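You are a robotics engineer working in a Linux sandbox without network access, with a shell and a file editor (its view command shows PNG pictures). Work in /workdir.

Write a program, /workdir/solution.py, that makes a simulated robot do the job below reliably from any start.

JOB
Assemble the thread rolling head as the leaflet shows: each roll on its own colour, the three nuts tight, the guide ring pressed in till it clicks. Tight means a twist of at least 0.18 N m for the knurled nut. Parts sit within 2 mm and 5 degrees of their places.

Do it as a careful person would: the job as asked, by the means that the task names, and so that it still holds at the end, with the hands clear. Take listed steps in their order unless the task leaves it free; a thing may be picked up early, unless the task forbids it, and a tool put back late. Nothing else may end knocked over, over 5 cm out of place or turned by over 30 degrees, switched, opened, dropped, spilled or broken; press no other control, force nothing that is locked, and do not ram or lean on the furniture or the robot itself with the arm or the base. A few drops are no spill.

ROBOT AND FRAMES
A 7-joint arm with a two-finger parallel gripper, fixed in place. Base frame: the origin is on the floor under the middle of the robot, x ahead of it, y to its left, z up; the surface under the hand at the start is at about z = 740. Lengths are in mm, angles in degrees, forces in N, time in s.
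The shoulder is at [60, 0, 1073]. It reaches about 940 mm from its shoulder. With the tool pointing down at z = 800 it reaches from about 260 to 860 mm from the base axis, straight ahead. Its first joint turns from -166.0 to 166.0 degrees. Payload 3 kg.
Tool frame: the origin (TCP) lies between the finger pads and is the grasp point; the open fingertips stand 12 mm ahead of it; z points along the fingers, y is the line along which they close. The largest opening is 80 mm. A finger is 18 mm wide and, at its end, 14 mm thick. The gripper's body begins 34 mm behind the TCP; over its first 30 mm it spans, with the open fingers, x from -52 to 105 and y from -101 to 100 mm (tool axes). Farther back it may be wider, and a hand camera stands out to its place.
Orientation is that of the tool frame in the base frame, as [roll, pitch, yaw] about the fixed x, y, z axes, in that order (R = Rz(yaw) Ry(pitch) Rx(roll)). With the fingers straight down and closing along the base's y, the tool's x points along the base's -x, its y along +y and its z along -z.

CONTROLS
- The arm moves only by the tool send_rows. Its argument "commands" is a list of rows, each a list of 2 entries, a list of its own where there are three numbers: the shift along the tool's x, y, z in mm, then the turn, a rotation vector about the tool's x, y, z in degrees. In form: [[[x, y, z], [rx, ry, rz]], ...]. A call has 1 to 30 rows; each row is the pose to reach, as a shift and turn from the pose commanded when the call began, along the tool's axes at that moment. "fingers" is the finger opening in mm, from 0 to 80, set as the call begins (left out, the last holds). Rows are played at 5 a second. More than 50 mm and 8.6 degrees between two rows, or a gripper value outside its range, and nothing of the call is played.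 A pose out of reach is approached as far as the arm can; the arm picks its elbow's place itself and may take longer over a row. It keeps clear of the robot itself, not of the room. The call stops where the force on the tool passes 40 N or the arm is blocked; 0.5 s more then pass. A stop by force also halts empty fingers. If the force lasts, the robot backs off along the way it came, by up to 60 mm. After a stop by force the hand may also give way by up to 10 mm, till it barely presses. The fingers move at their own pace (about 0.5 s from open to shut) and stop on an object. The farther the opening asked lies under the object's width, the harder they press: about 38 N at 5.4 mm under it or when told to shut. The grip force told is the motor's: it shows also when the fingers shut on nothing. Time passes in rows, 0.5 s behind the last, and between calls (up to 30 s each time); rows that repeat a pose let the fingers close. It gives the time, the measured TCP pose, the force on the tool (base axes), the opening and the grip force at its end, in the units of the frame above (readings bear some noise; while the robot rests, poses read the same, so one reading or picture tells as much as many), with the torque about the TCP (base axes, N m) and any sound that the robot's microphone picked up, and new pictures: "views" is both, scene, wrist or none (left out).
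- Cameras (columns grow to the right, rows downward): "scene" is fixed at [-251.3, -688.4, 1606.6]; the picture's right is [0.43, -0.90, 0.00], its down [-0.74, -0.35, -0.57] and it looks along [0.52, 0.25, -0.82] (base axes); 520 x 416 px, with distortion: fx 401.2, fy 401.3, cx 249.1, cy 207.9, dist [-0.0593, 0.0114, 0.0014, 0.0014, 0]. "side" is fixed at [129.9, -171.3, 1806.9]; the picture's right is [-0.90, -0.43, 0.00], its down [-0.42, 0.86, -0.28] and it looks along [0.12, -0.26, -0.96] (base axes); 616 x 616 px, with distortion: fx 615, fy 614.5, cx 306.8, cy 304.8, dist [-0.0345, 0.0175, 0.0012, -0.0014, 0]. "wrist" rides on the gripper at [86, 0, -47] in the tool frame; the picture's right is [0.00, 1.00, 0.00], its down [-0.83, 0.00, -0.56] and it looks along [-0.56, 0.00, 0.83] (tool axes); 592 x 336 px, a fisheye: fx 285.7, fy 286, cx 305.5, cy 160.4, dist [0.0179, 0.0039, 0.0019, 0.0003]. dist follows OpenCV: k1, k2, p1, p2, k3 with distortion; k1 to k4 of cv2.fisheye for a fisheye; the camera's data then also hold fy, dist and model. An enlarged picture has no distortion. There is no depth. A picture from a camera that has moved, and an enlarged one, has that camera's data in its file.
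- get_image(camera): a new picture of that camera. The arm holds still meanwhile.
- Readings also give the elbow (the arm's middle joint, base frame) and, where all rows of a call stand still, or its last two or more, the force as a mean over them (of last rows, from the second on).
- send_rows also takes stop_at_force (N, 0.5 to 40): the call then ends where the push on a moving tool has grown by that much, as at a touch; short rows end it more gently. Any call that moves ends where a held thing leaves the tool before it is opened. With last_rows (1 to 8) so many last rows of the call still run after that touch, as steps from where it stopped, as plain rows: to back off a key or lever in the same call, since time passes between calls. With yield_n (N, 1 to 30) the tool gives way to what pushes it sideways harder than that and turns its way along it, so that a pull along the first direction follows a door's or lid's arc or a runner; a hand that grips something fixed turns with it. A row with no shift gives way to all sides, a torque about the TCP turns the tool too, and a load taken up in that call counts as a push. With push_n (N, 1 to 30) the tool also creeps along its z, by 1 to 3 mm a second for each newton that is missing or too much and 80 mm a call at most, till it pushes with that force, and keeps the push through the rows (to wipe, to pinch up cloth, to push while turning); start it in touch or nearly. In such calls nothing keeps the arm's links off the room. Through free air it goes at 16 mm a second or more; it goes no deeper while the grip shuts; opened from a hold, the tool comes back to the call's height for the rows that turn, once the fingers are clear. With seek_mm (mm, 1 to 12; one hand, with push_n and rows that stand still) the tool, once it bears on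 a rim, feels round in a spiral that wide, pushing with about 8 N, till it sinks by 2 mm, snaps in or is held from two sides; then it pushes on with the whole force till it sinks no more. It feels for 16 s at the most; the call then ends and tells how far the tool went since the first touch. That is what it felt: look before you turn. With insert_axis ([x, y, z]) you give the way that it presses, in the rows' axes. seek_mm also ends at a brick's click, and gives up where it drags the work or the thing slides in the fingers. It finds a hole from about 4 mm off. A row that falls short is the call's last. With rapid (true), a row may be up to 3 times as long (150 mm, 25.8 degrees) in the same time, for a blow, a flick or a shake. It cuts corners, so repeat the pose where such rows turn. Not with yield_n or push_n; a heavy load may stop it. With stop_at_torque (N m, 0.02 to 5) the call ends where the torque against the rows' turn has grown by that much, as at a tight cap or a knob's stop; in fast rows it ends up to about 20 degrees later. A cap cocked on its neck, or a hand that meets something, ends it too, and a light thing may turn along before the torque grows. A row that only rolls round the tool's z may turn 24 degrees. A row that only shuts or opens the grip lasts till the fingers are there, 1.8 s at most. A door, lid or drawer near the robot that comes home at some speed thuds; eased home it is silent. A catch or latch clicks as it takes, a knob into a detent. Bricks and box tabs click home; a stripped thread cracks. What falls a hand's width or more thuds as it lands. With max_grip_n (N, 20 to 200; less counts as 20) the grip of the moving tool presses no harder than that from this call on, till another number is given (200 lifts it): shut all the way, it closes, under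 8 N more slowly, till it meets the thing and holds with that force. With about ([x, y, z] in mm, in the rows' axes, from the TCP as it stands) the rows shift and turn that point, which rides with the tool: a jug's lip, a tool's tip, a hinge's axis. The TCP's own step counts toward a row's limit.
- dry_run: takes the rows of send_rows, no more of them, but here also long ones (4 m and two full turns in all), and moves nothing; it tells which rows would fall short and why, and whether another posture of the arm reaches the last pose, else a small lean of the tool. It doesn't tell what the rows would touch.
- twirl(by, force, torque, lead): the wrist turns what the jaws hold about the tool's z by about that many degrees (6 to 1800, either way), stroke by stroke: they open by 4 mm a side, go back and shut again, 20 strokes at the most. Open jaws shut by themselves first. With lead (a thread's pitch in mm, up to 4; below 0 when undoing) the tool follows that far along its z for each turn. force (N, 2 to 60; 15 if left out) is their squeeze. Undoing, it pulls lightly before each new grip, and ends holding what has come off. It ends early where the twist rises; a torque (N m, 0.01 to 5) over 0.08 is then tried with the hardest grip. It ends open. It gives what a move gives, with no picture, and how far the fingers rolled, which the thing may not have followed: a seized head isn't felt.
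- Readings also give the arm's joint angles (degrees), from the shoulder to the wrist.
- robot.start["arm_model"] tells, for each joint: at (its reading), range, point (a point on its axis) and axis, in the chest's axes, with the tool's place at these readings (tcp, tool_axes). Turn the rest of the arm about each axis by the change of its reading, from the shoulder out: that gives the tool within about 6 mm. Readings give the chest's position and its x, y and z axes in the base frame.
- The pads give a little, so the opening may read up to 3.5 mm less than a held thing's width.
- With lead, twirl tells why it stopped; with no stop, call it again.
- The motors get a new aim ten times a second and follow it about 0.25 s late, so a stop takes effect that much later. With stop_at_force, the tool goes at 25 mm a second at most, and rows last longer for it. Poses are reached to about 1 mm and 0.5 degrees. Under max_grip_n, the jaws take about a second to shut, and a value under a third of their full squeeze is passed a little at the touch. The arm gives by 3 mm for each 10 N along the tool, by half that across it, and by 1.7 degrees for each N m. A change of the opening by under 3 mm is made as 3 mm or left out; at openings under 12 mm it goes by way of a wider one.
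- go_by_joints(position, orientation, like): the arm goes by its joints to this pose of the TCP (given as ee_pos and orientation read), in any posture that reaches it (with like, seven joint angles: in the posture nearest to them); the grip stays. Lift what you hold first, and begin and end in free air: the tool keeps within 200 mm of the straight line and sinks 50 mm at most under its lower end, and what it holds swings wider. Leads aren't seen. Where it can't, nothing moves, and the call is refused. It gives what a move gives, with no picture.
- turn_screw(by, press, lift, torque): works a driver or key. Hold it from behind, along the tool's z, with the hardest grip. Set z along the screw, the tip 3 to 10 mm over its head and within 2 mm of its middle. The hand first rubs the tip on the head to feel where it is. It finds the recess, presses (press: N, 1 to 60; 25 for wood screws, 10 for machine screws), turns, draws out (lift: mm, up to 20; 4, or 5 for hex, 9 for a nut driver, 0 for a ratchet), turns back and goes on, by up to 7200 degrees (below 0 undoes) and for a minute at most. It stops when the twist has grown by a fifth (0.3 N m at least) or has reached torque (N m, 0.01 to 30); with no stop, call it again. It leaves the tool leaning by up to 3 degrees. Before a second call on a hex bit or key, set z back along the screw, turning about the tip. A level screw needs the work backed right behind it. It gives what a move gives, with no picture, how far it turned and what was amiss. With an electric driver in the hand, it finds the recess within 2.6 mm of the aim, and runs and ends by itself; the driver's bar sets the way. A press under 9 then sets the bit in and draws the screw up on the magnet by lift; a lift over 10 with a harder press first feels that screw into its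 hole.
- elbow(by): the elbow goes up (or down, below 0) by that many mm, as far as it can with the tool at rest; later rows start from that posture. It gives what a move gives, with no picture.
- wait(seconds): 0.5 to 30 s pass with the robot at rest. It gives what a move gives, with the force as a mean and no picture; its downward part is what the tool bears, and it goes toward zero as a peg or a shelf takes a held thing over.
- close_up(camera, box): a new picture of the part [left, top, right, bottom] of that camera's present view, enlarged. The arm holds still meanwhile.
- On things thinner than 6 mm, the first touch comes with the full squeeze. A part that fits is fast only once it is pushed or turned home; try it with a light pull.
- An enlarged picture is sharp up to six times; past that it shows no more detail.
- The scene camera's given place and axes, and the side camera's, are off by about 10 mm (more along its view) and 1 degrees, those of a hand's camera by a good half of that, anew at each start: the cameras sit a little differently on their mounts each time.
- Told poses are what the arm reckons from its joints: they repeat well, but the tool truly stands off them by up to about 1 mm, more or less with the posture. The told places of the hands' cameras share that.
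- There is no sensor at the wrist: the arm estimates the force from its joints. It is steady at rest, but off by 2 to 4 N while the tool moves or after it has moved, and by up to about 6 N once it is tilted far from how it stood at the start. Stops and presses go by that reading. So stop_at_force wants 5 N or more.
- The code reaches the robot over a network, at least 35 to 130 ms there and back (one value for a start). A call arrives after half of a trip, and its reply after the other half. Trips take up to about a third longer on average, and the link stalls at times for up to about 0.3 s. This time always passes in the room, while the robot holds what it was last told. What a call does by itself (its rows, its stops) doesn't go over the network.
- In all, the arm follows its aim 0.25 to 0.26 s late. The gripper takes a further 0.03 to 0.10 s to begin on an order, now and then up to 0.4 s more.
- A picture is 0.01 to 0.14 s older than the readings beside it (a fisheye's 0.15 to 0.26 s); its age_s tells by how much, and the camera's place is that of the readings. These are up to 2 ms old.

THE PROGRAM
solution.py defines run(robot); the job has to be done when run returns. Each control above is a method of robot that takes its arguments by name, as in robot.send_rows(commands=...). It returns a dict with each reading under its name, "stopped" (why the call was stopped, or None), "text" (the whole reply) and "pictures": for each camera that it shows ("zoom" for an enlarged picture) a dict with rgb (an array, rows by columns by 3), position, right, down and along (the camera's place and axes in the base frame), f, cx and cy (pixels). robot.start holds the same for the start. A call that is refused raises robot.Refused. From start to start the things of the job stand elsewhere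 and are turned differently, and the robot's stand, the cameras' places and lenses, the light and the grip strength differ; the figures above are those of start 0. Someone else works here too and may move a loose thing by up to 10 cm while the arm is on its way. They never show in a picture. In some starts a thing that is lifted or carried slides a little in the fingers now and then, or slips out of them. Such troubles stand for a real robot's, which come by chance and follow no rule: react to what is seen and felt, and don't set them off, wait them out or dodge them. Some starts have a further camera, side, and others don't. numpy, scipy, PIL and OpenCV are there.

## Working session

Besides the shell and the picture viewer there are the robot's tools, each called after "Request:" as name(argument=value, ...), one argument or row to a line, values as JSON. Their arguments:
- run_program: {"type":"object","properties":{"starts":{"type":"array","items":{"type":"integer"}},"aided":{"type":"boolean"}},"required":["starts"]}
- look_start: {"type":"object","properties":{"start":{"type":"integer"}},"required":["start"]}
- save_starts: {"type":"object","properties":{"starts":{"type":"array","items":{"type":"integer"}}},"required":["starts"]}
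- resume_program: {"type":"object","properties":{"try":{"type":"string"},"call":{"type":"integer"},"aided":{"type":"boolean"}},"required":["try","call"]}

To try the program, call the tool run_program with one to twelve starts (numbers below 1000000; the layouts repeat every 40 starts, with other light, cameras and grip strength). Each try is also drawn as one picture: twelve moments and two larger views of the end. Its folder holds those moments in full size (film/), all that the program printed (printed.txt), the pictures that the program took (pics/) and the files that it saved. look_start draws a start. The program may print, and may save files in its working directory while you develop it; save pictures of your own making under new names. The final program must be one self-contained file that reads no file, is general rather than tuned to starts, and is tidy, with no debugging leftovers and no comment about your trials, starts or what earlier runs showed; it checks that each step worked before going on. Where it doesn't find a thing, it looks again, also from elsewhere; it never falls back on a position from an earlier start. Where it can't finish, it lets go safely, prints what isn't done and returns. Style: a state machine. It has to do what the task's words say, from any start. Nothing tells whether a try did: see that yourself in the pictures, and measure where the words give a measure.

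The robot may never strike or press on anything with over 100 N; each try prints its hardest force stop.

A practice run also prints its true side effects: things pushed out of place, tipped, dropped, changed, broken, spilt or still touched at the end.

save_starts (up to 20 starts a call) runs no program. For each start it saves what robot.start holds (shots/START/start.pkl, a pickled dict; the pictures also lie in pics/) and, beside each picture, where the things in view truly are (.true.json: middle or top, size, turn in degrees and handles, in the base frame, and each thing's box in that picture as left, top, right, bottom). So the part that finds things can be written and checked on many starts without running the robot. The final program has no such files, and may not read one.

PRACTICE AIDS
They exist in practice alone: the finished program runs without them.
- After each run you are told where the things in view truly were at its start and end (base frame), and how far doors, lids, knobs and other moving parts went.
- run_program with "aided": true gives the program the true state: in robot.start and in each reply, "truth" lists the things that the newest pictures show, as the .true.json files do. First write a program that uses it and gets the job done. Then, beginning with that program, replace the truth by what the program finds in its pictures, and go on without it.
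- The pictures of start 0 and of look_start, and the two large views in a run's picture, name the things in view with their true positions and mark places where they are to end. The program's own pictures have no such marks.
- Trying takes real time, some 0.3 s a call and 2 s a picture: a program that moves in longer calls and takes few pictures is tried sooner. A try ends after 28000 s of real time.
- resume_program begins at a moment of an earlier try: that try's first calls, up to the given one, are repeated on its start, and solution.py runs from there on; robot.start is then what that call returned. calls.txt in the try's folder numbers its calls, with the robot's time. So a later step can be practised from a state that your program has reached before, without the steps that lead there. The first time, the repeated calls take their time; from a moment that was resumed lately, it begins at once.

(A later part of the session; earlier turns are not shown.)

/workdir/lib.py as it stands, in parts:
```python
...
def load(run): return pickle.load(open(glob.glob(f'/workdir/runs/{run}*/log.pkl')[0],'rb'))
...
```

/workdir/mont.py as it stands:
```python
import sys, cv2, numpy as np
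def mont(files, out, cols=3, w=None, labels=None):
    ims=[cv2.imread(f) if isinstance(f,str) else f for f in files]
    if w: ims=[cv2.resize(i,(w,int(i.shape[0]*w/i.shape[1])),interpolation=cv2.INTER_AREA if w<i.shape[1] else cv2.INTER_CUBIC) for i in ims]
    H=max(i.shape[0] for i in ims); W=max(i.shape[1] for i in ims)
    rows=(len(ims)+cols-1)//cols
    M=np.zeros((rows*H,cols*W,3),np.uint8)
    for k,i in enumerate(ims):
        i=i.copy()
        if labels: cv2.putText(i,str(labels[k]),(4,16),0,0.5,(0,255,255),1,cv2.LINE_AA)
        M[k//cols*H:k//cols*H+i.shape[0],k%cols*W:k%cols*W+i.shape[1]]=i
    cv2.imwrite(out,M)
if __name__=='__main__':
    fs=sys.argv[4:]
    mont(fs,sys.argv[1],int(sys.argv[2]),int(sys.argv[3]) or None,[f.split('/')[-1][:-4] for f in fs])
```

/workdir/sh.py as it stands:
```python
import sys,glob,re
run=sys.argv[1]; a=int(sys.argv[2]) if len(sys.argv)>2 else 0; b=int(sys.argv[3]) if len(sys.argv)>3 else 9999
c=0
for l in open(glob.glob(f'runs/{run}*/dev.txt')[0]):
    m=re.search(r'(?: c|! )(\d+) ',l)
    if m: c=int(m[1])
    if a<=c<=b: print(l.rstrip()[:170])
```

Request:
run_program(
  starts=[84,86,88,90,91,92,93,94,95,96,97,98],
)

```text
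start 84: the program ran to its end; ended at 796 s after 432 calls; force stops 0; side effects: none; picture: runs/023_start84/film.png
truly, at the start (base frame, mm): roll spindle middle [375.0, 380.0, 763.0], turned -99.0 degrees; bronze bush middle [260.0, 416.0, 753.0], turned 176.0 degrees; red thread roll middle [383.0, 216.0, 753.0], turned -178.0 degrees; spacer sleeve middle [608.0, 30.0, 753.0], turned 163.0 degrees; roll spindle middle [239.0, 520.0, 763.0], turned 67.0 degrees; bronze bush middle [339.0, 520.0, 753.0], turned 58.0 degrees; yellow thread roll middle [459.0, 308.0, 753.0], turned 167.0 degrees; spacer sleeve middle [798.0, 218.0, 753.0], turned -74.0 degrees; roll spindle middle [722.0, 120.0, 763.0], turned -53.0 degrees; bronze bush middle [530.0, 374.0, 753.0], turned -69.0 degrees; blue thread roll middle [319.0, 342.0, 753.0], turned -122.0 degrees; spacer sleeve middle [798.0, 276.0, 753.0], turned -151.0 degrees; head plate middle [930.0, 153.0, 748.0], turned -114.0 degrees; knurled nut middle [591.0, 106.0, 748.0], turned -69.0 degrees; knurled nut middle [798.0, 73.0, 748.0], turned -81.0 degrees; knurled nut middle [737.0, 194.0, 748.0], turned 29.0 degrees
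truly, at the end (base frame, mm): roll spindle middle [626.0, 246.0, 819.0], turned -124.0 degrees; bronze bush middle [586.0, 286.0, 823.0], turned 136.0 degrees; red thread roll middle [571.0, 231.0, 823.0], turned 137.0 degrees; spacer sleeve middle [544.0, 268.0, 823.0], turned 122.0 degrees; roll spindle middle [585.0, 286.0, 820.0], turned 23.0 degrees; bronze bush middle [626.0, 247.0, 823.0], turned 23.0 degrees; yellow thread roll middle [586.0, 286.0, 823.0], turned -123.0 degrees; spacer sleeve middle [630.0, 291.0, 823.0], turned -63.0 degrees; roll spindle middle [571.0, 231.0, 819.0], turned -28.0 degrees; bronze bush middle [571.0, 231.0, 823.0], turned 92.0 degrees; blue thread roll middle [626.0, 247.0, 823.0], turned -152.0 degrees; spacer sleeve middle [607.0, 205.0, 823.0], turned -86.0 degrees; head plate middle [585.0, 257.0, 845.0], turned 75.0 degrees; knurled nut middle [607.0, 204.0, 852.0], turned -90.0 degrees; knurled nut middle [544.0, 268.0, 852.0], turned -97.0 degrees; knurled nut middle [631.0, 291.0, 852.0], turned -68.0 degrees
END steps left 0

start 86: the program ran to its end; ended at 895 s after 471 calls; force stops 0; side effects: none; picture: runs/023_start86/film.png
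truly, at the start (base frame, mm): roll spindle middle [453.0, -68.0, 763.0], turned -137.0 degrees; bronze bush middle [538.0, 193.0, 753.0], turned -102.0 degrees; red thread roll middle [301.0, -164.0, 753.0], turned 5.0 degrees; spacer sleeve middle [413.0, -421.0, 753.0], turned -79.0 degrees; roll spindle middle [477.0, 118.0, 763.0], turned -123.0 degrees; bronze bush middle [624.0, -26.0, 753.0], turned 0.0 degrees; yellow thread roll middle [308.0, -53.0, 753.0], turned 6.0 degrees; spacer sleeve middle [318.0, -498.0, 753.0], turned 149.0 degrees; roll spindle middle [539.0, -61.0, 763.0], turned 3.0 degrees; bronze bush middle [364.0, -92.0, 753.0], turned -140.0 degrees; blue thread roll middle [630.0, -230.0, 753.0], turned 75.0 degrees; spacer sleeve middle [642.0, -523.0, 753.0], turned 128.0 degrees; head plate middle [593.0, -414.0, 748.0], turned -99.0 degrees; knurled nut middle [401.0, -359.0, 748.0], turned -37.0 degrees; knurled nut middle [727.0, -522.0, 748.0], turned -68.0 degrees; knurled nut middle [493.0, -330.0, 748.0], turned 109.0 degrees
truly, at the end (base frame, mm): roll spindle middle [467.0, -190.0, 819.0], turned -71.0 degrees; bronze bush middle [517.0, -161.0, 823.0], turned -147.0 degrees; red thread roll middle [467.0, -190.0, 823.0], turned -35.0 degrees; spacer sleeve middle [474.0, -235.0, 823.0], turned -168.0 degrees; roll spindle middle [517.0, -161.0, 819.0], turned -159.0 degrees; bronze bush middle [517.0, -219.0, 823.0], turned -6.0 degrees; yellow thread roll middle [516.0, -161.0, 823.0], turned 27.0 degrees; spacer sleeve middle [553.0, -190.0, 823.0], turned -170.0 degrees; roll spindle middle [517.0, -219.0, 820.0], turned 93.0 degrees; bronze bush middle [467.0, -190.0, 823.0], turned 136.0 degrees; blue thread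 roll middle [517.0, -219.0, 823.0], turned -56.0 degrees; spacer sleeve middle [474.0, -144.0, 823.0], turned -92.0 degrees; head plate middle [509.0, -190.0, 845.0], turned -90.0 degrees; knurled nut middle [552.0, -190.0, 852.0], turned -41.0 degrees; knurled nut middle [474.0, -145.0, 852.0], turned -131.0 degrees; knurled nut middle [474.0, -235.0, 852.0], turned 5.0 degrees
END steps left 0

start 88: the program ran to its end; ended at 1019 s after 613 calls; force stops 0; side effects: none; picture: runs/023_start88/film.png
truly, at the start (base frame, mm): roll spindle middle [567.0, 493.0, 763.0], turned 158.0 degrees; bronze bush middle [421.0, 437.0, 753.0], turned -112.0 degrees; red thread roll middle [359.0, 561.0, 753.0], turned 42.0 degrees; spacer sleeve middle [502.0, 486.0, 753.0], turned 140.0 degrees; roll spindle middle [614.0, 470.0, 763.0], turned -119.0 degrees; bronze bush middle [341.0, 366.0, 753.0], turned 33.0 degrees; yellow thread roll middle [490.0, 308.0, 753.0], turned 49.0 degrees; spacer sleeve middle [823.0, 182.0, 753.0], turned 69.0 degrees; roll spindle middle [265.0, 597.0, 763.0], turned -13.0 degrees; bronze bush middle [425.0, 286.0, 753.0], turned 122.0 degrees; blue thread roll middle [635.0, 190.0, 753.0], turned -49.0 degrees; spacer sleeve middle [815.0, -44.0, 753.0], turned 31.0 degrees; head plate middle [823.0, 306.0, 748.0], turned -132.0 degrees; knurled nut middle [756.0, 62.0, 748.0], turned -152.0 degrees; knurled nut middle [555.0, 253.0, 748.0], turned -172.0 degrees; knurled nut middle [699.0, 249.0, 748.0], turned -86.0 degrees
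truly, at the end (base frame, mm): roll spindle middle [661.0, 352.0, 819.0], turned -127.0 degrees; bronze bush middle [661.0, 352.0, 823.0], turned -137.0 degrees; red thread roll middle [606.0, 337.0, 823.0], turned 43.0 degrees; spacer sleeve middle [643.0, 310.0, 823.0], turned 154.0 degrees; roll spindle middle [606.0, 337.0, 819.0], turned -146.0 degrees; bronze bush middle [621.0, 392.0, 823.0], turned 3.0 degrees; yellow thread roll middle [620.0, 392.0, 823.0], turned 84.0 degrees; spacer sleeve middle [666.0, 398.0, 823.0], turned 79.0 degrees; roll spindle middle [621.0, 392.0, 820.0], turned -48.0 degrees; bronze bush middle [606.0, 337.0, 823.0], turned 173.0 degrees; blue thread roll middle [662.0, 352.0, 823.0], turned -49.0 degrees; spacer sleeve middle [579.0, 374.0, 823.0], turned 1.0 degrees; head plate middle [632.0, 352.0, 845.0], turned -165.0 degrees; knurled nut middle [579.0, 374.0, 852.0], turned -169.0 degrees; knurled nut middle [643.0, 310.0, 852.0], turned 156.0 degrees; knurled nut middle [666.0, 397.0, 852.0], turned 177.0 degrees
END steps left 1

start 90: the program ran to its end; ended at 998 s after 529 calls; force stops 0; side effects: none; picture: runs/023_start90/film.png
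truly, at the start (base frame, mm): roll spindle middle [482.0, 113.0, 763.0], turned 121.0 degrees; bronze bush middle [620.0, 239.0, 753.0], turned 25.0 degrees; red thread roll middle [495.0, 20.0, 753.0], turned 76.0 degrees; spacer sleeve middle [447.0, -293.0, 753.0], turned 47.0 degrees; roll spindle middle [681.0, 73.0, 763.0], turned -83.0 degrees; bronze bush middle [434.0, 11.0, 753.0], turned -19.0 degrees; yellow thread roll middle [364.0, 150.0, 753.0], turned -54.0 degrees; spacer sleeve middle [672.0, -544.0, 753.0], turned 62.0 degrees; roll spindle middle [681.0, -248.0, 763.0], turned -116.0 degrees; bronze bush middle [626.0, -75.0, 753.0], turned -37.0 degrees; blue thread roll middle [391.0, -165.0, 753.0], turned 83.0 degrees; spacer sleeve middle [504.0, -371.0, 753.0], turned 104.0 degrees; head plate middle [650.0, -431.0, 748.0], turned -7.0 degrees; knurled nut middle [368.0, -282.0, 748.0], turned -23.0 degrees; knurled nut middle [415.0, -438.0, 748.0], turned 154.0 degrees; knurled nut middle [358.0, -445.0, 748.0], turned -85.0 degrees
truly, at the end (base frame, mm): roll spindle middle [567.0, -162.0, 820.0], turned 85.0 degrees; bronze bush middle [566.0, -162.0, 823.0], turned -19.0 degrees; red thread roll middle [517.0, -189.0, 823.0], turned 5.0 degrees; spacer sleeve middle [525.0, -235.0, 823.0], turned 92.0 degrees; roll spindle middle [567.0, -219.0, 819.0], turned -113.0 degrees; bronze bush middle [566.0, -219.0, 823.0], turned -39.0 degrees; yellow thread roll middle [566.0, -162.0, 823.0], turned -63.0 degrees; spacer sleeve middle [524.0, -144.0, 823.0], turned -6.0 degrees; roll spindle middle [517.0, -190.0, 819.0], turned 113.0 degrees; bronze bush middle [517.0, -190.0, 823.0], turned -43.0 degrees; blue thread roll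 middle [566.0, -218.0, 823.0], turned 88.0 degrees; spacer sleeve middle [602.0, -190.0, 823.0], turned 154.0 degrees; head plate middle [546.0, -183.0, 845.0], turned 30.0 degrees; knurled nut middle [524.0, -235.0, 852.0], turned -25.0 degrees; knurled nut middle [602.0, -190.0, 852.0], turned 151.0 degrees; knurled nut middle [524.0, -145.0, 852.0], turned -91.0 degrees
END steps left 0

start 91: the program ran to its end; ended at 838 s after 444 calls; force stops 0; side effects: none; picture: runs/023_start91/film.png
truly, at the start (base frame, mm): roll spindle middle [239.0, 484.0, 763.0], turned -116.0 degrees; bronze bush middle [415.0, 528.0, 753.0], turned 66.0 degrees; red thread roll middle [286.0, 360.0, 753.0], turned -63.0 degrees; spacer sleeve middle [428.0, 206.0, 753.0], turned 66.0 degrees; roll spindle middle [207.0, 733.0, 763.0], turned 85.0 degrees; bronze bush middle [229.0, 634.0, 753.0], turned 168.0 degrees; yellow thread roll middle [212.0, 556.0, 753.0], turned -31.0 degrees; spacer sleeve middle [671.0, 182.0, 753.0], turned -142.0 degrees; roll spindle middle [281.0, 466.0, 763.0], turned -174.0 degrees; bronze bush middle [125.0, 699.0, 753.0], turned 76.0 degrees; blue thread roll middle [102.0, 548.0, 753.0], turned -65.0 degrees; spacer sleeve middle [369.0, 288.0, 753.0], turned -29.0 degrees; head plate middle [640.0, 319.0, 748.0], turned 102.0 degrees; knurled nut middle [522.0, 247.0, 748.0], turned -67.0 degrees; knurled nut middle [792.0, 110.0, 748.0], turned 90.0 degrees; knurled nut middle [668.0, 48.0, 748.0], turned -150.0 degrees
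truly, at the end (base frame, mm): roll spindle middle [484.0, 387.0, 819.0], turned -141.0 degrees; bronze bush middle [430.0, 372.0, 823.0], turned -173.0 degrees; red thread roll middle [430.0, 372.0, 823.0], turned -38.0 degrees; spacer sleeve middle [490.0, 433.0, 823.0], turned 61.0 degrees; roll spindle middle [444.0, 428.0, 820.0], turned 55.0 degrees; bronze bush middle [484.0, 387.0, 823.0], turned 123.0 degrees; yellow thread roll middle [445.0, 427.0, 823.0], turned -46.0 degrees; spacer sleeve middle [403.0, 410.0, 823.0], turned 168.0 degrees; roll spindle middle [429.0, 372.0, 819.0], turned 157.0 degrees; bronze bush middle [445.0, 428.0, 823.0], turned 15.0 degrees; blue thread roll middle [484.0, 387.0, 823.0], turned -125.0 degrees; spacer sleeve middle [466.0, 345.0, 823.0], turned 21.0 degrees; head plate middle [445.0, 398.0, 845.0], turned 75.0 degrees; knurled nut middle [466.0, 346.0, 852.0], turned -120.0 degrees; knurled nut middle [402.0, 409.0, 852.0], turned 61.0 degrees; knurled nut middle [489.0, 433.0, 852.0], turned -145.0 degrees
END steps left 0

start 92: the program ran to its end; ended at 962 s after 508 calls; force stops 1, the hardest at 40 N; side effects: none; picture: runs/023_start92/film.png
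truly, at the start (base frame, mm): roll spindle middle [637.0, -150.0, 763.0], turned -169.0 degrees; bronze bush middle [476.0, 236.0, 753.0], turned -160.0 degrees; red thread roll middle [405.0, -270.0, 753.0], turned -70.0 degrees; spacer sleeve middle [377.0, -215.0, 753.0], turned 77.0 degrees; roll spindle middle [552.0, 0.0, 763.0], turned 129.0 degrees; bronze bush middle [674.0, -200.0, 753.0], turned 63.0 degrees; yellow thread roll middle [714.0, 35.0, 753.0], turned 66.0 degrees; spacer sleeve middle [449.0, -141.0, 753.0], turned 151.0 degrees; roll spindle middle [770.0, 56.0, 763.0], turned -147.0 degrees; bronze bush middle [449.0, -76.0, 753.0], turned 170.0 degrees; blue thread roll middle [475.0, 82.0, 753.0], turned -100.0 degrees; spacer sleeve middle [360.0, -486.0, 753.0], turned 54.0 degrees; head plate middle [573.0, -369.0, 748.0], turned 63.0 degrees; knurled nut middle [456.0, -400.0, 748.0], turned 78.0 degrees; knurled nut middle [411.0, -546.0, 748.0], turned 23.0 degrees; knurled nut middle [389.0, -647.0, 748.0], turned -127.0 degrees
truly, at the end (base frame, mm): roll spindle middle [517.0, -190.0, 820.0], turned 171.0 degrees; bronze bush middle [567.0, -161.0, 823.0], turned 150.0 degrees; red thread roll middle [517.0, -189.0, 823.0], turned -100.0 degrees; spacer sleeve middle [524.0, -235.0, 823.0], turned 152.0 degrees; roll spindle middle [566.0, -218.0, 820.0], turned 104.0 degrees; bronze bush middle [517.0, -189.0, 823.0], turned -53.0 degrees; yellow thread roll middle [567.0, -162.0, 823.0], turned 81.0 degrees; spacer sleeve middle [524.0, -144.0, 823.0], turned -36.0 degrees; roll spindle middle [567.0, -161.0, 820.0], turned 34.0 degrees; bronze bush middle [567.0, -218.0, 823.0], turned -175.0 degrees; blue thread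 roll middle [567.0, -218.0, 823.0], turned -131.0 degrees; spacer sleeve middle [602.0, -190.0, 823.0], turned 94.0 degrees; head plate middle [546.0, -182.0, 845.0], turned 29.0 degrees; knurled nut middle [524.0, -235.0, 852.0], turned 85.0 degrees; knurled nut middle [602.0, -190.0, 852.0], turned 35.0 degrees; knurled nut middle [524.0, -145.0, 852.0], turned -119.0 degrees
END steps left 0

start 93: the program ran to its end; ended at 1376 s after 660 calls; force stops 0; side effects: none; picture: runs/023_start93/film.png
truly, at the start (base frame, mm): roll spindle middle [567.0, 512.0, 763.0], turned -64.0 degrees; bronze bush middle [627.0, 315.0, 753.0], turned 51.0 degrees; red thread roll middle [354.0, 435.0, 753.0], turned -135.0 degrees; spacer sleeve middle [663.0, 46.0, 753.0], turned 29.0 degrees; roll spindle middle [394.0, 723.0, 763.0], turned 76.0 degrees; bronze bush middle [404.0, 641.0, 753.0], turned 29.0 degrees; yellow thread roll middle [203.0, 545.0, 753.0], turned 81.0 degrees; spacer sleeve middle [434.0, 228.0, 753.0], turned 106.0 degrees; roll spindle middle [471.0, 205.0, 763.0], turned 95.0 degrees; bronze bush middle [340.0, 375.0, 753.0], turned 26.0 degrees; blue thread roll middle [499.0, 95.0, 753.0], turned -168.0 degrees; spacer sleeve middle [706.0, 85.0, 753.0], turned 68.0 degrees; head plate middle [607.0, 207.0, 748.0], turned 136.0 degrees; knurled nut middle [766.0, 217.0, 748.0], turned 61.0 degrees; knurled nut middle [701.0, 10.0, 748.0], turned -33.0 degrees; knurled nut middle [624.0, -3.0, 748.0], turned 49.0 degrees
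truly, at the end (base frame, mm): roll spindle middle [465.0, 338.0, 820.0], turned -29.0 degrees; bronze bush middle [465.0, 337.0, 823.0], turned 31.0 degrees; red thread roll middle [465.0, 337.0, 823.0], turned -60.0 degrees; spacer sleeve middle [502.0, 311.0, 823.0], turned 153.0 degrees; roll spindle middle [520.0, 352.0, 819.0], turned 23.0 degrees; yellow thread roll middle [479.0, 392.0, 823.0], turned 65.0 degrees; spacer sleeve middle [438.0, 374.0, 823.0], turned 37.0 degrees; roll spindle middle [479.0, 392.0, 820.0], turned 79.0 degrees; bronze bush middle [520.0, 352.0, 823.0], turned 51.0 degrees; blue thread roll middle [520.0, 352.0, 823.0], turned -130.0 degrees; spacer sleeve middle [525.0, 397.0, 823.0], turned 97.0 degrees; head plate middle [490.0, 352.0, 845.0], turned -165.0 degrees; knurled nut middle [501.0, 310.0, 852.0], turned 54.0 degrees; knurled nut middle [525.0, 397.0, 852.0], turned -21.0 degrees; knurled nut middle [438.0, 374.0, 852.0], turned -80.0 degrees; flanged guide ring middle [488.0, 361.0, 854.0], turned -126.0 degrees
END steps left 0

start 94: the program ran to its end; ended at 842 s after 454 calls; force stops 0; side effects: none; picture: runs/023_start94/film.png
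truly, at the start (base frame, mm): roll spindle middle [623.0, 425.0, 763.0], turned -141.0 degrees; bronze bush middle [780.0, 122.0, 753.0], turned 44.0 degrees; red thread roll middle [783.0, 285.0, 753.0], turned -8.0 degrees; spacer sleeve middle [579.0, -174.0, 753.0], turned -115.0 degrees; roll spindle middle [650.0, 523.0, 763.0], turned -90.0 degrees; bronze bush middle [472.0, 338.0, 753.0], turned -5.0 degrees; yellow thread roll middle [519.0, 468.0, 753.0], turned 179.0 degrees; spacer sleeve middle [525.0, -285.0, 753.0], turned 29.0 degrees; roll spindle middle [839.0, 368.0, 763.0], turned 158.0 degrees; bronze bush middle [486.0, 229.0, 753.0], turned -46.0 degrees; blue thread roll middle [799.0, 188.0, 753.0], turned -107.0 degrees; spacer sleeve middle [605.0, -16.0, 753.0], turned 97.0 degrees; head plate middle [497.0, 79.0, 748.0], turned -89.0 degrees; knurled nut middle [548.0, -49.0, 748.0], turned -138.0 degrees; knurled nut middle [652.0, -35.0, 748.0], turned -12.0 degrees; knurled nut middle [780.0, -288.0, 748.0], turned 30.0 degrees
truly, at the end (base frame, mm): roll spindle middle [617.0, 110.0, 819.0], turned -166.0 degrees; bronze bush middle [617.0, 111.0, 823.0], turned -71.0 degrees; red thread roll middle [617.0, 111.0, 823.0], turned 7.0 degrees; spacer sleeve middle [702.0, 110.0, 823.0], turned -115.0 degrees; roll spindle middle [667.0, 139.0, 819.0], turned -120.0 degrees; bronze bush middle [667.0, 139.0, 823.0], turned -59.0 degrees; yellow thread roll middle [666.0, 139.0, 823.0], turned 149.0 degrees; spacer sleeve middle [624.0, 156.0, 823.0], turned 160.0 degrees; roll spindle middle [666.0, 82.0, 820.0], turned 139.0 degrees; bronze bush middle [667.0, 82.0, 823.0], turned -91.0 degrees; blue thread roll middle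 [667.0, 82.0, 823.0], turned -72.0 degrees; spacer sleeve middle [623.0, 65.0, 823.0], turned 87.0 degrees; head plate middle [659.0, 110.0, 845.0], turned -90.0 degrees; knurled nut middle [702.0, 110.0, 852.0], turned -153.0 degrees; knurled nut middle [624.0, 65.0, 852.0], turned -71.0 degrees; knurled nut middle [624.0, 155.0, 852.0], turned 71.0 degrees
END steps left 0

start 95: the program ran to its end; ended at 853 s after 435 calls; force stops 0; side effects: none; picture: runs/023_start95/film.png
truly, at the start (base frame, mm): roll spindle middle [273.0, 371.0, 763.0], turned 123.0 degrees; bronze bush middle [583.0, 399.0, 753.0], turned -171.0 degrees; red thread roll middle [360.0, 361.0, 753.0], turned 84.0 degrees; spacer sleeve middle [466.0, 143.0, 753.0], turned -28.0 degrees; roll spindle middle [295.0, 434.0, 763.0], turned -159.0 degrees; bronze bush middle [294.0, 502.0, 753.0], turned -83.0 degrees; yellow thread roll middle [158.0, 437.0, 753.0], turned -118.0 degrees; spacer sleeve middle [474.0, 82.0, 753.0], turned -19.0 degrees; roll spindle middle [434.0, 335.0, 763.0], turned 61.0 degrees; bronze bush middle [181.0, 562.0, 753.0], turned 62.0 degrees; blue thread roll middle [322.0, 225.0, 753.0], turned 163.0 degrees; spacer sleeve middle [472.0, 21.0, 753.0], turned -118.0 degrees; head plate middle [667.0, 95.0, 748.0], turned 92.0 degrees; knurled nut middle [718.0, -87.0, 748.0], turned -117.0 degrees; knurled nut middle [811.0, 146.0, 748.0], turned 108.0 degrees; knurled nut middle [559.0, -64.0, 748.0], turned 77.0 degrees
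truly, at the end (base frame, mm): roll spindle middle [555.0, 246.0, 820.0], turned 89.0 degrees; bronze bush middle [500.0, 231.0, 823.0], turned -90.0 degrees; red thread roll middle [500.0, 231.0, 823.0], turned 94.0 degrees; spacer sleeve middle [537.0, 204.0, 823.0], turned 177.0 degrees; roll spindle middle [515.0, 286.0, 820.0], turned 173.0 degrees; bronze bush middle [556.0, 246.0, 823.0], turned -122.0 degrees; yellow thread roll middle [515.0, 287.0, 823.0], turned -132.0 degrees; spacer sleeve middle [561.0, 291.0, 823.0], turned -3.0 degrees; roll spindle middle [500.0, 231.0, 819.0], turned 116.0 degrees; bronze bush middle [515.0, 287.0, 823.0], turned 8.0 degrees; blue thread roll middle [556.0, 246.0, 823.0], turned 148.0 degrees; spacer sleeve middle [473.0, 268.0, 823.0], turned -158.0 degrees; head plate middle [515.0, 257.0, 845.0], turned 75.0 degrees; knurled nut middle [473.0, 268.0, 852.0], turned -120.0 degrees; knurled nut middle [537.0, 204.0, 852.0], turned 107.0 degrees; knurled nut middle [560.0, 291.0, 852.0], turned 85.0 degrees
END steps left 0

start 96: the program ran to its end; ended at 960 s after 480 calls; force stops 0; side effects: none; picture: runs/023_start96/film.png
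truly, at the start (base frame, mm): roll spindle middle [564.0, 517.0, 763.0], turned 47.0 degrees; bronze bush middle [384.0, 382.0, 753.0], turned 80.0 degrees; red thread roll middle [370.0, 481.0, 753.0], turned 133.0 degrees; spacer sleeve middle [847.0, 133.0, 753.0], turned 169.0 degrees; roll spindle middle [448.0, 294.0, 763.0], turned -168.0 degrees; bronze bush middle [499.0, 285.0, 753.0], turned -22.0 degrees; yellow thread roll middle [301.0, 523.0, 753.0], turned -140.0 degrees; spacer sleeve middle [637.0, 311.0, 753.0], turned -141.0 degrees; roll spindle middle [607.0, 531.0, 763.0], turned -28.0 degrees; bronze bush middle [235.0, 467.0, 753.0], turned -75.0 degrees; blue thread roll middle [444.0, 187.0, 753.0], turned -111.0 degrees; spacer sleeve middle [632.0, 54.0, 753.0], turned -162.0 degrees; head plate middle [577.0, 228.0, 748.0], turned 44.0 degrees; knurled nut middle [702.0, 160.0, 748.0], turned -170.0 degrees; knurled nut middle [726.0, 96.0, 748.0], turned 2.0 degrees; knurled nut middle [879.0, 190.0, 748.0], turned -41.0 degrees
truly, at the end (base frame, mm): roll spindle middle [555.0, 388.0, 819.0], turned -112.0 degrees; bronze bush middle [555.0, 388.0, 823.0], turned 120.0 degrees; red thread roll middle [500.0, 373.0, 823.0], turned 108.0 degrees; spacer sleeve middle [473.0, 410.0, 823.0], turned 104.0 degrees; roll spindle middle [500.0, 373.0, 819.0], turned -163.0 degrees; bronze bush middle [500.0, 373.0, 823.0], turned -109.0 degrees; yellow thread roll middle [515.0, 429.0, 823.0], turned -145.0 degrees; spacer sleeve middle [537.0, 346.0, 823.0], turned 162.0 degrees; roll spindle middle [515.0, 428.0, 820.0], turned 22.0 degrees; bronze bush middle [515.0, 428.0, 823.0], turned -125.0 degrees; blue thread roll middle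 [556.0, 388.0, 823.0], turned -111.0 degrees; spacer sleeve middle [560.0, 433.0, 823.0], turned -143.0 degrees; head plate middle [515.0, 399.0, 845.0], turned 75.0 degrees; knurled nut middle [537.0, 346.0, 852.0], turned 180.0 degrees; knurled nut middle [560.0, 433.0, 852.0], turned 0.0 degrees; knurled nut middle [473.0, 409.0, 852.0], turned -91.0 degrees
END steps left 0

start 97: the program ran to its end; ended at 833 s after 455 calls; force stops 1, the hardest at 40 N; side effects: none; picture: runs/023_start97/film.png
truly, at the start (base frame, mm): roll spindle middle [493.0, -170.0, 763.0], turned 93.0 degrees; bronze bush middle [358.0, -212.0, 753.0], turned -101.0 degrees; red thread roll middle [408.0, -43.0, 753.0], turned -7.0 degrees; spacer sleeve middle [204.0, -237.0, 753.0], turned -66.0 degrees; roll spindle middle [423.0, -379.0, 763.0], turned -44.0 degrees; bronze bush middle [357.0, -298.0, 753.0], turned -44.0 degrees; yellow thread roll middle [274.0, -189.0, 753.0], turned -89.0 degrees; spacer sleeve middle [-87.0, -600.0, 753.0], turned 63.0 degrees; roll spindle middle [241.0, -269.0, 763.0], turned 166.0 degrees; bronze bush middle [329.0, -259.0, 753.0], turned -163.0 degrees; blue thread roll middle [130.0, -437.0, 753.0], turned -87.0 degrees; spacer sleeve middle [138.0, -275.0, 753.0], turned 135.0 degrees; head plate middle [166.0, -615.0, 748.0], turned 56.0 degrees; knurled nut middle [181.0, -302.0, 748.0], turned -108.0 degrees; knurled nut middle [121.0, -738.0, 748.0], turned 83.0 degrees; knurled nut middle [-9.0, -615.0, 748.0], turned 49.0 degrees
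truly, at the end (base frame, mm): roll spindle middle [322.0, -409.0, 819.0], turned 58.0 degrees; bronze bush middle [322.0, -409.0, 823.0], turned -137.0 degrees; red thread roll middle [266.0, -393.0, 823.0], turned -27.0 degrees; spacer sleeve middle [240.0, -431.0, 823.0], turned -31.0 degrees; roll spindle middle [267.0, -394.0, 820.0], turned 41.0 degrees; bronze bush middle [267.0, -394.0, 823.0], turned 87.0 degrees; yellow thread roll middle [321.0, -409.0, 823.0], turned -96.0 degrees; spacer sleeve middle [303.0, -367.0, 823.0], turned -138.0 degrees; roll spindle middle [281.0, -449.0, 820.0], turned 162.0 degrees; bronze bush middle [281.0, -449.0, 823.0], turned -143.0 degrees; blue thread roll middle [281.0, -449.0, 823.0], turned -103.0 degrees; spacer sleeve middle [327.0, -455.0, 823.0], turned 125.0 degrees; head plate middle [281.0, -419.0, 845.0], turned 105.0 degrees; knurled nut middle [240.0, -431.0, 852.0], turned -129.0 degrees; knurled nut middle [303.0, -367.0, 852.0], turned 62.0 degrees; knurled nut middle [327.0, -454.0, 852.0], turned 52.0 degrees
END steps left 0

start 98: the program ran to its end; ended at 815 s after 440 calls; force stops 0; side effects: none; picture: runs/023_start98/film.png
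truly, at the start (base frame, mm): roll spindle middle [423.0, 560.0, 763.0], turned -24.0 degrees; bronze bush middle [355.0, 599.0, 753.0], turned 98.0 degrees; red thread roll middle [525.0, 469.0, 753.0], turned -81.0 degrees; spacer sleeve middle [367.0, 445.0, 753.0], turned 119.0 degrees; roll spindle middle [707.0, 547.0, 763.0], turned 131.0 degrees; bronze bush middle [439.0, 510.0, 753.0], turned 91.0 degrees; yellow thread roll middle [527.0, 586.0, 753.0], turned 9.0 degrees; spacer sleeve middle [362.0, 147.0, 753.0], turned -50.0 degrees; roll spindle middle [412.0, 316.0, 763.0], turned -78.0 degrees; bronze bush middle [380.0, 384.0, 753.0], turned -25.0 degrees; blue thread roll middle [691.0, 482.0, 753.0], turned -93.0 degrees; spacer sleeve middle [454.0, 122.0, 753.0], turned -107.0 degrees; head plate middle [639.0, 153.0, 748.0], turned -57.0 degrees; knurled nut middle [604.0, 11.0, 748.0], turned -23.0 degrees; knurled nut middle [498.0, 191.0, 748.0], turned 24.0 degrees; knurled nut middle [751.0, -5.0, 748.0], turned -4.0 degrees
truly, at the end (base frame, mm): roll spindle middle [567.0, 281.0, 819.0], turned -55.0 degrees; bronze bush middle [567.0, 339.0, 823.0], turned 13.0 degrees; red thread roll middle [518.0, 311.0, 823.0], turned -75.0 degrees; spacer sleeve middle [603.0, 310.0, 823.0], turned 44.0 degrees; roll spindle middle [567.0, 339.0, 820.0], turned 117.0 degrees; bronze bush middle [567.0, 281.0, 823.0], turned 75.0 degrees; yellow thread roll middle [567.0, 339.0, 823.0], turned -11.0 degrees; spacer sleeve middle [524.0, 356.0, 823.0], turned 25.0 degrees; roll spindle middle [517.0, 310.0, 820.0], turned -27.0 degrees; bronze bush middle [517.0, 311.0, 823.0], turned -66.0 degrees; blue thread roll middle [567.0, 281.0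, 823.0], turned -148.0 degrees; spacer sleeve middle [525.0, 265.0, 823.0], turned -82.0 degrees; head plate middle [559.0, 310.0, 845.0], turned -90.0 degrees; knurled nut middle [602.0, 310.0, 852.0], turned -22.0 degrees; knurled nut middle [524.0, 265.0, 852.0], turned -20.0 degrees; knurled nut middle [524.0, 355.0, 852.0], turned 18.0 degrees
END steps left 0
```

```bash
cd /workdir && cp -r src src_023 && for f in runs/023*/dev.txt; do echo "== $f"; grep -E "^[a-z_]+: |  ! |convey high|make_room|survey [12]" $f | grep -v snap | cut -c1-150; done
```

```text
== runs/023_start84/dev.txt
== runs/023_start86/dev.txt
  ! 31 insert [465.4, -190.7, 836.7] 13.2 stopped in row 2: it sank and bears again, or is held from two sides; the commanded pose is now the measured
== runs/023_start88/dev.txt
press: the ring does not click
press: the ring does not click
press: the ring does not click
press: the ring does not click
press: the ring does not click
press: the ring does not click
press: the ring does not click
press: the ring does not click
press: the ring does not click
press: the ring does not click
press: the ring does not click
press: the ring does not click
press: the ring does not click
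press: the ring does not click
== runs/023_start90/dev.txt
  ! 67 carry [616.7, -69.9, 852.3] 0.0 stopped in row 5: the held thing left the tool; the commanded pose is now the measured one None
carry: stopped in row 5: the held thing left the tool; the commanded pose is now the measured one
approach: the bronze bush is not where it was
  ! 110 carry [430.1, -125.7, 897.1] 0.0 stopped in row 14: the held thing left the tool; the commanded pose is now the measured one thud
carry: stopped in row 14: the held thing left the tool; the commanded pose is now the measured one
  ! 167 carry [494.3, 18.3, 851.6] 0.0 stopped in row 4: the held thing left the tool; the commanded pose is now the measured one None
carry: stopped in row 4: the held thing left the tool; the commanded pose is now the measured one
== runs/023_start91/dev.txt
== runs/023_start92/dev.txt
  ! 145 insert [566.6, -162.7, 848.2] 50.3 stopped in row 1: the force on the tool passed its limit at 40 N (the readings are from after the stop); th
grip: the fingers met something
approach: the arm falls short
recover: the arm falls short
recover: the arm falls short
recover: the arm falls short
recover: the arm falls short
recover: the arm falls short
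recover: the arm falls short
recover: the arm falls short
recover: the arm falls short
recover: the arm falls short
recover: the arm falls short
recover: the arm falls short
recover: the arm falls short
== runs/023_start93/dev.txt
  ! 29 carry [470.5, 209.0, 903.1] 0.0 stopped in row 5: the held thing left the tool; the commanded pose is now the measured one None
carry: stopped in row 5: the held thing left the tool; the commanded pose is now the measured one
  ! 74 insert [520.1, 352.0, 835.8] 13.4 stopped in row 2: it sank and bears again, or is held from two sides; the commanded pose is now the measured 
approach: the blue thread roll is not where it was
  ! 265 carry [702.4, 89.3, 852.4] 0.0 stopped in row 5: the held thing left the tool; the commanded pose is now the measured one None
carry: stopped in row 5: the held thing left the tool; the commanded pose is now the measured one
  ! 462 carry [623.7, -2.2, 850.6] 0.0 stopped in row 4: the held thing left the tool; the commanded pose is now the measured one None
carry: stopped in row 4: the held thing left the tool; the commanded pose is now the measured one
== runs/023_start94/dev.txt
grip: the fingers do not hold the bronze bush
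== runs/023_start95/dev.txt
  ! 56 insert [513.7, 285.9, 836.7] 13.4 stopped in row 2: it sank and bears again, or is held from two sides; the commanded pose is now the measured 
  ! 421 insert [521.6, 253.3, 868.1] 34.5 stopped in row 2: it sank and bears again, or is held from two sides; the commanded pose is now the measured
== runs/023_start96/dev.txt
approach: the spacer sleeve is not where it was
== runs/023_start97/dev.txt
  ! 142 insert [321.7, -409.0, 847.1] 50.6 stopped in row 1: the force on the tool passed its limit at 40 N (the readings are from after the stop); th
approach: the knurled nut is not where it was
  ! 443 insert [290.1, -417.7, 868.2] 34.4 stopped in row 2: it sank and bears again, or is held from two sides; the commanded pose is now the measure
== runs/023_start98/dev.txt
```

```bash
cd /workdir && python3 sh.py 023_start88 420 470 | grep -v stroke | head -50; echo; grep -n -B12 -A22 "fingers met" runs/023_start92/dev.txt | cut -c1-130
```

```text
choose c421 t780 guide ring
  near 0.80 [0.3 0.4] 20 0 0 0
  convey 367 367
  inhand 0.70 [ 0.26 -0.2   0.  ] [0. 0. 0.] w 35.3
  inhand 0.71 [-0.32 -0.21  0.44] [-0. -0.  0.] w 35.3
  left -0.0 [-0.9, -0.8, 1.3] short 0
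  press 0.9 [-3.9, -2.2, 10.7] False
  press 0.8 [-5.8, -3.3, 14.7] False
  press 0.8 [-6.3, -3.7, 16.3] False
  press 0.7 [-7.8, -4.6, 20.2] False
  press 0.7 [-8.5, -5.0, 21.8] False
  press 0.7 [-9.9, -5.8, 25.7] False
press: the ring does not click
recover c443 t815 guide ring
  check 0.76 [ 0.5 -0.3  0.7]
  press 0.9 [-4.1, -3.7, 10.6] False
  press 0.8 [-4.9, -2.8, 14.0] False
  press 0.8 [-6.1, -5.2, 16.1] False
  press 0.7 [-7.0, -4.2, 19.5] False
  press 0.7 [-8.1, -6.5, 21.7] False
  press 0.7 [-9.5, -7.4, 25.3] False
press: the ring does not click
recover c456 t830 guide ring
  check 0.78 [ 0.7 -0.5  0.9]
  press 0.9 [-3.4, -2.4, 10.4] False
  press 0.8 [-4.8, -3.4, 14.1] False
  press 0.8 [-5.3, -3.7, 16.0] False
  press 0.7 [-6.1, -2.7, 19.2] False
  press 0.7 [-7.2, -4.9, 21.5] False
  press 0.7 [-8.6, -5.8, 25.2] False
press: the ring does not click
recover c469 t846 guide ring
  check 0.78 [ 0.5 -0.4  0.5]
  press 0.8 [-4.2, -2.0, 10.4] False
  press 0.7 [-5.5, -2.9, 14.2] False
  press 0.7 [-5.9, -1.5, 15.6] False
  press 0.6 [-7.2, -2.4, 19.3] False
  press 0.6 [-7.8, -2.8, 21.1] False
  press 0.5 [-9.2, -3.8, 24.7] False
press: the ring does not click

62-  left -0.0 [0.0, -0.9, -0.9] short 0
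63-  check 0.81 [-0.   0.2  0.6]
64-choose c135 t256 yellow thread roll
65-  near 0.84 [ 0.3 -0. ] 20 0 0 0
66-  convey 246 246
67-  inhand 0.68 [-0.5  -0.02  0.  ] [0. 0. 0.] w 43.7
68-  inhand 0.74 [ 0.2  -0.14 -0.44] [0. 0. 0.] w 43.7
69-  left 0.9 [0.0, 0.3, -0.8] short 12
70-  ! 145 insert [566.6, -162.7, 848.2] 50.3 stopped in row 1: the force on the tool passed its limit at 40 N (the readings are f
71-  check 0.80 [ 0.1 -0.2  0.2]
72-choose c148 t279 spacer sleeve
73-  near 0.72 [0. 0.] 10 26 0 0
74:grip: the fingers met something
75-recover c152 t290 spacer sleeve
76-search c153 t293 spacer sleeve
77-  locate (0.72, [449.0, -142.0, 754.0], 0)
78-choose c176 t347 spacer sleeve
79-  near 0.82 [-0.   0.4] 20 0 0 0
80-  convey 149 149
81-  inhand 0.60 [-0.63 -0.01 -0.  ] [0. 0. 0.] w 15.4
82-  inhand 0.63 [ 0.2  -0.02 -0.42] [-0. -0. -0.] w 15.4
83-  left -0.2 [-0.2, -0.2, 2.6] short 0
84-  check 0.66 [ 0.1 -0.  -0. ]
85-choose c190 t377 spacer sleeve
86-  near 0.79 [0.6 0.3] 20 0 0 0
87-  convey 496 383
88-  inhand 0.63 [-0.33  0.15 -0.  ] [0. 0. 0.] w 15.3
89-  inhand 0.76 [ 0.96  0.02 -0.7 ] [ 0.  -0.2 -0. ] w 15.3
90-  left 0.6 [-1.0, -1.5, 4.4] short 0
91-  check 0.70 [ 0.  -0.2  0.4]
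92-choose c204 t407 spacer sleeve
93-  near 0.72 [-0.5 -0.1] 20 26 0 0
94-relay c209 t425 spacer sleeve
95-  set down 26 [470.   9. 765.] 0
96-  convey 153 153
```

```bash
cd /workdir && grep -h -B2 "press .*True" runs/02[03]*/dev.txt runs/021*/dev.txt | grep press | grep -v '!' | paste - - | cut -c1-110; grep -n -B6 -A3 "approach: the arm falls" runs/023_start92/dev.txt | cut -c1-130; grep -A60 "approach: the arm falls" runs/023_start92/dev.txt | tail -38 | cut -c1-110; python3 - <<'EOF'
from lib import *
L=load('023_start92')
for i,(st,name,kw,r) in enumerate(L['calls']):
    if 143<=i+1<=153 or (st in('approach','recover') and 205<i<250):
        print(i+1,st,name,len(kw.get('commands',[])),kw.get('fingers'),r.get('ee_pos'),r.get('orientation'),r.get('force'),r.get('joint angles'),(r.get('stopped') or '')[:40],[l[:100] for l in r['text'].split('\n') if 'reach' in l])
EOF
```

```text
  press 1.3 [-3.5, -6.0, 21.4] False	  press 0.4 [-3.7, -9.3, 24.4] True
  press 0.9 [-8.6, 1.2, 19.5] False	  press 0.2 [-10.8, 0.3, 21.6] True
  press 1.0 [-6.0, 2.0, 22.6] False	  press 0.2 [-7.0, 1.8, 24.3] True
  press 0.6 [-9.5, 3.1, 24.0] False	  press -0.4 [-10.0, 3.5, 26.7] True
  press 1.0 [-2.1, -5.5, 22.6] False	  press -0.2 [-3.5, -6.0, 23.4] True
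  press 0.9 [-6.4, 2.7, 23.7] False	  press -0.1 [-7.5, 2.5, 24.4] True
  press 0.8 [-8.9, -5.2, 25.2] False	  press -0.1 [-10.7, -5.8, 27.1] True
  press 0.6 [-9.9, -0.2, 21.3] False	  press -0.2 [-11.0, -2.1, 24.7] True
  press 1.1 [-8.1, -1.7, 24.8] False	  press 0.4 [-9.0, -4.6, 27.6] True
  press 0.7 [-6.2, -1.9, 23.2] False	  press -0.0 [-6.6, -2.8, 24.2] True
  press 0.9 [-3.8, 4.2, 20.0] False	  press 0.1 [-3.8, 7.2, 23.3] True
  press 0.5 [-8.1, -2.0, 22.3] False	  press -0.5 [-10.4, -2.5, 25.7] True
  press 0.8 [-3.5, 5.0, 21.5] False	  press -0.1 [-3.7, 4.6, 24.0] True
  press 0.8 [-5.5, -3.2, 19.6] False	  press -0.4 [-5.3, -2.6, 19.6] True
91-  check 0.70 [ 0.  -0.2  0.4]
92-choose c204 t407 spacer sleeve
93-  near 0.72 [-0.5 -0.1] 20 26 0 0
94-relay c209 t425 spacer sleeve
95-  set down 26 [470.   9. 765.] 0
96-  convey 153 153
97:approach: the arm falls short
98-recover c214 t434 spacer sleeve
99-recover: the arm falls short
100-recover c215 t435 spacer sleeve
recover c225 t443 spacer sleeve
recover: the arm falls short
recover c226 t444 spacer sleeve
search c227 t445 spacer sleeve
  locate (0.81, [471.0, 9.0, 754.0], 0)
choose c243 t479 spacer sleeve
  near 0.79 [ 0.1 -0.3] 130 0 0 0
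  convey 163 163
  inhand 0.63 [-0.82 -0.01 -0.  ] [0. 0. 0.] w 15.3
  inhand 0.64 [-0.31 -0.05 -0.29] [-0.  -0.1  0. ] w 15.3
  left -0.1 [-0.8, 1.1, 2.6] short 0
  check 0.65 [ 0.5  0.3 -0.2]
choose c259 t519 head plate
  near 0.77 [ 0.5 -0. ] 10 0 0 0
  convey 186 186
  inhand 0.59 [-0.42  0.05 -0.  ] [ 0.  -0.  -0.4] w 38.8
  inhand 0.59 [-0.04 -0.02 -0.27] [ 0.   0.  -0.2] w 38.8
  left 0.1 [2.2, -0.9, -1.7] short 0
  check 0.64 [0.  0.  0.4]
choose c271 t537 knurled nut
  near 0.74 [0.2 0.4] 20 0 0 0
  convey 179 179
  inhand 0.56 [-0.54  0.01  0.  ] [0. 0. 0.] w 24.6
  inhand 0.61 [ 1.32 -0.11 -0.98] [0.  0.4 0. ] w 24.6
  left -0.4 [-0.1, -1.5, 0.8] short 0
  stroke 235 7.08 [0.0, -0.13, -0.15] [-1.6, 3.2, 1.2] 25.1 None
  stroke 235 6.27 [0.1, -0.12, 0.04] [-0.3, 3.2, 1.0] 24.6 None
  stroke 235 5.45 [-0.06, -0.16, -0.04] [-1.1, 3.8, -0.8] 24.6 None
  stroke 235 4.64 [0.0, 0.01, -0.1] [-0.5, 4.5, -0.5] 24.6 None
  stroke 235 3.82 [-0.14, -0.07, -0.07] [0.1, 4.3, -0.8] 25.1 None
  stroke 235 3.0 [0.09, -0.13, -0.04] [-1.4, 3.1, 0.1] 25.1 None
  stroke 235 2.19 [0.05, -0.23, -0.01] [-1.0, 3.7, 1.0] 25.1 None
  stroke 235 1.37 [0.19, -0.05, -0.08] [-0.7, 2.3, 0.1] 24.6 None
  stroke 235 0.56 [0.03, -0.08, -0.02] [-0.3, 3.5, 0.2] 24.6 None
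  stroke 67 0.32 [0.16, -0.12, -0.23] [-1.2, -0.4, 0.0] 24.6 stopped in row 10: the torque grew by the amount 
  stroke 60 0.11 [0.11, -0.15, 0.14] [-0.3, 0.2, -0.6] 24.6 None
  stroke 9 0.08 [-0.03, -0.06, 0.19] [-0.3, -1.2, -2.1] 24.6 stopped in row 3: the torque grew by the amount a
  stroke 60 -0.12 [0.24, 0.0, 0.16] [0.7, -1.0, 1.2] 24.6 None
143 align send_rows 3 None [565.7, -163.2, 869.8] [179.9, 0.3, -141.7] [-0.5, 0.0, -2.1] [21.6, 20.5, -38.4, 130.5, 22.7, 35.2, -72.1]  []
144 insert send_rows 12 None [566.3, -163.0, 847.2] [179.9, 0.3, -141.8] [0.0, 0.3, -0.8] [19.4, 23.6, -35.6, 130.1, 25.9, 32.9, -74.3]  []
145 insert send_rows 1 51.0 [566.6, -162.7, 848.2] [-179.8, 0.4, -141.7] [-1.2, 1.3, 1.9] [19.6, 23.4, -35.7, 130.3, 25.8, 32.7, -74.2] stopped in row 1: the force on the tool  []
146 insert send_rows 1 51.0 [566.6, -162.7, 848.2] [-179.8, 0.4, -141.7] [-1.1, 1.2, 1.5] [19.6, 23.4, -35.7, 130.3, 25.8, 32.7, -74.2]  []
147 withdraw send_rows 4 None [566.3, -162.8, 908.9] [179.9, 0.3, -141.7] [0.2, -1.8, -0.8] [23.6, 14.9, -41.3, 130.4, 16.0, 39.3, -67.4]  []
148 check close_up 0 None None None None None  []
149 approach send_rows 17 32.0 [447.9, -142.4, 818.6] [179.6, 25.8, 169.7] [0.8, -2.5, 0.3] [114.6, -22.7, -133.5, 163.4, 21.7, -26.7, -36.4]  []
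150 approach close_up 0 None None None None None  []
151 grip send_rows 2 None [448.6, -142.9, 790.8] [-179.7, 25.8, 170.0] [-0.9, -1.6, 0.9] [119.2, -30.3, -138.5, 161.0, 23.0, -32.4, -40.2]  []
152 grip send_rows 7 None [449.0, -143.3, 769.8] [179.9, 25.3, 169.8] [0.3, -1.6, 0.8] [140.0, -29.4, -163.5, 160.2, 1.3, -32.8, -18.3]  ['out of reach, approached as far as the arm can: row 7 (row 7: joint 3, 6 at its end (1 is at the sho']
153 recover send_rows 7 None [449.3, -143.7, 934.7] [179.8, 25.2, 169.7] [0.2, -0.9, -0.8] [37.4, -26.8, -74.0, 160.3, -72.5, 13.9, 39.6]  []
214 approach send_rows 8 None [471.8, 8.6, 898.8] [179.9, 25.4, -178.8] [0.4, -0.9, 0.2] [150.0, 4.0, -157.7, 166.3, -35.0, -9.4, 27.1]  ["out of reach, approached as far as the arm can: row 3 (row 3: the arm can't take that pose from this"]
215 recover send_rows 3 None [471.7, 8.5, 901.7] [180.0, 25.5, -178.7] [0.0, -2.0, -0.5] [153.2, 4.6, -161.5, 166.1, -37.9, -8.9, 29.5]  ['out of reach, approached as far as the arm can: row 1 (row 1: joint 3 at its end (1 is at the should']
216 recover send_rows 3 None [471.8, 8.3, 906.9] [-179.7, 25.9, -178.7] [0.3, -1.6, 0.1] [154.2, 5.1, -164.8, 164.7, -49.3, -8.0, 38.8]  ['out of reach, approached as far as the arm can: row 1 (row 1: joint 3 at its end (1 is at the should']
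217 recover send_rows 2 None [471.7, 8.4, 908.1] [-179.5, 26.1, -178.6] [-1.2, -1.4, 0.5] [154.4, 5.5, -164.9, 164.8, -49.3, -8.0, 38.9]  ['out of reach, approached as far as the arm can: row 1 (row 1: joint 3 at its end (1 is at the should']
218 recover send_rows 2 None [471.6, 9.0, 909.9] [-179.4, 26.3, -178.6] [0.5, -2.3, 0.7] [154.5, 5.9, -164.9, 164.9, -49.3, -7.9, 39.1]  ['out of reach, approached as far as the arm can: row 1 (row 1: joint 3 at its end (1 is at the should']
219 recover send_rows 2 None [471.6, 9.0, 912.3] [-179.2, 26.6, -178.6] [-0.5, -1.1, -0.2] [154.6, 6.4, -164.9, 165.1, -49.3, -7.9, 39.2]  ['out of reach, approached as far as the arm can: row 1 (row 1: joint 3 at its end (1 is at the should']
220 recover send_rows 2 None [471.6, 9.6, 913.8] [-179.1, 26.7, -178.6] [-0.6, -1.7, 0.2] [154.8, 6.7, -164.9, 165.1, -49.1, -7.8, 39.2]  ['out of reach, approached as far as the arm can: row 1 (row 1: joint 3 at its end (1 is at the should']
221 recover send_rows 2 None [471.4, 9.6, 915.3] [-179.2, 27.2, -178.6] [-0.7, -2.4, -0.7] [152.8, 7.1, -162.9, 165.4, -48.6, -8.4, 38.8]  ['out of reach, approached as far as the arm can: row 1 (row 1: joint 3 at its end (1 is at the should']
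222 recover send_rows 2 None [472.2, 10.5, 917.9] [-179.1, 27.4, -178.6] [-0.9, -3.0, 0.0] [155.0, 7.5, -164.9, 165.4, -49.0, -8.0, 39.4]  ['out of reach, approached as far as the arm can: row 1 (row 1: joint 3 at its end (1 is at the should']
223 recover send_rows 2 None [472.2, 10.2, 919.6] [-178.8, 27.6, -178.9] [-0.3, -1.6, -0.1] [152.6, 8.0, -162.4, 165.6, -48.5, -8.2, 39.6]  ['out of reach, approached as far as the arm can: row 1 (row 1: joint 3 at its end (1 is at the should']
224 recover send_rows 2 None [472.3, 10.3, 922.6] [-178.7, 27.9, -178.9] [-1.0, -1.5, 0.5] [155.2, 8.6, -164.9, 165.7, -48.5, -7.8, 39.6]  ['out of reach, approached as far as the arm can: row 1 (row 1: joint 3 at its end (1 is at the should']
225 recover send_rows 2 None [472.2, 10.4, 924.6] [-178.6, 28.2, -178.9] [-0.8, -2.6, 0.7] [155.4, 9.1, -164.9, 165.9, -48.0, -7.8, 39.3]  ['out of reach, approached as far as the arm can: row 1 (row 1: joint 3 at its end (1 is at the should']
226 recover send_rows 2 None [472.1, 11.0, 926.3] [-178.3, 28.5, -178.7] [0.0, -1.9, -0.4] [153.5, 9.6, -162.7, 166.1, -47.6, -8.0, 39.3]  ['out of reach, approached as far as the arm can: row 1 (row 1: joint 3 at its end (1 is at the should']
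227 recover send_rows 2 None [473.2, 12.3, 933.6] [-177.7, 28.6, -178.8] [0.0, -2.5, 0.2] [163.4, 12.1, -164.8, 169.2, -17.0, -6.5, 15.8]  []
244 approach send_rows 20 32.0 [461.3, 45.8, 935.3] [179.8, 0.0, -158.8] [-0.7, 0.6, 0.7] [8.6, -11.4, -2.2, 154.3, -0.4, 37.2, -14.4]  []
245 approach send_rows 20 32.0 [470.8, 8.8, 935.5] [179.9, -0.1, -49.2] [1.4, -0.2, -0.5] [17.5, -10.7, -16.9, 153.0, -5.2, 37.3, -125.8]  []
246 approach send_rows 6 32.0 [470.6, 8.3, 819.0] [179.9, -0.1, -48.7] [-0.9, -1.3, 0.8] [17.7, 10.0, -14.6, 153.7, 8.4, 16.8, -136.1]  []
247 approach close_up 0 None None None None None  []
```

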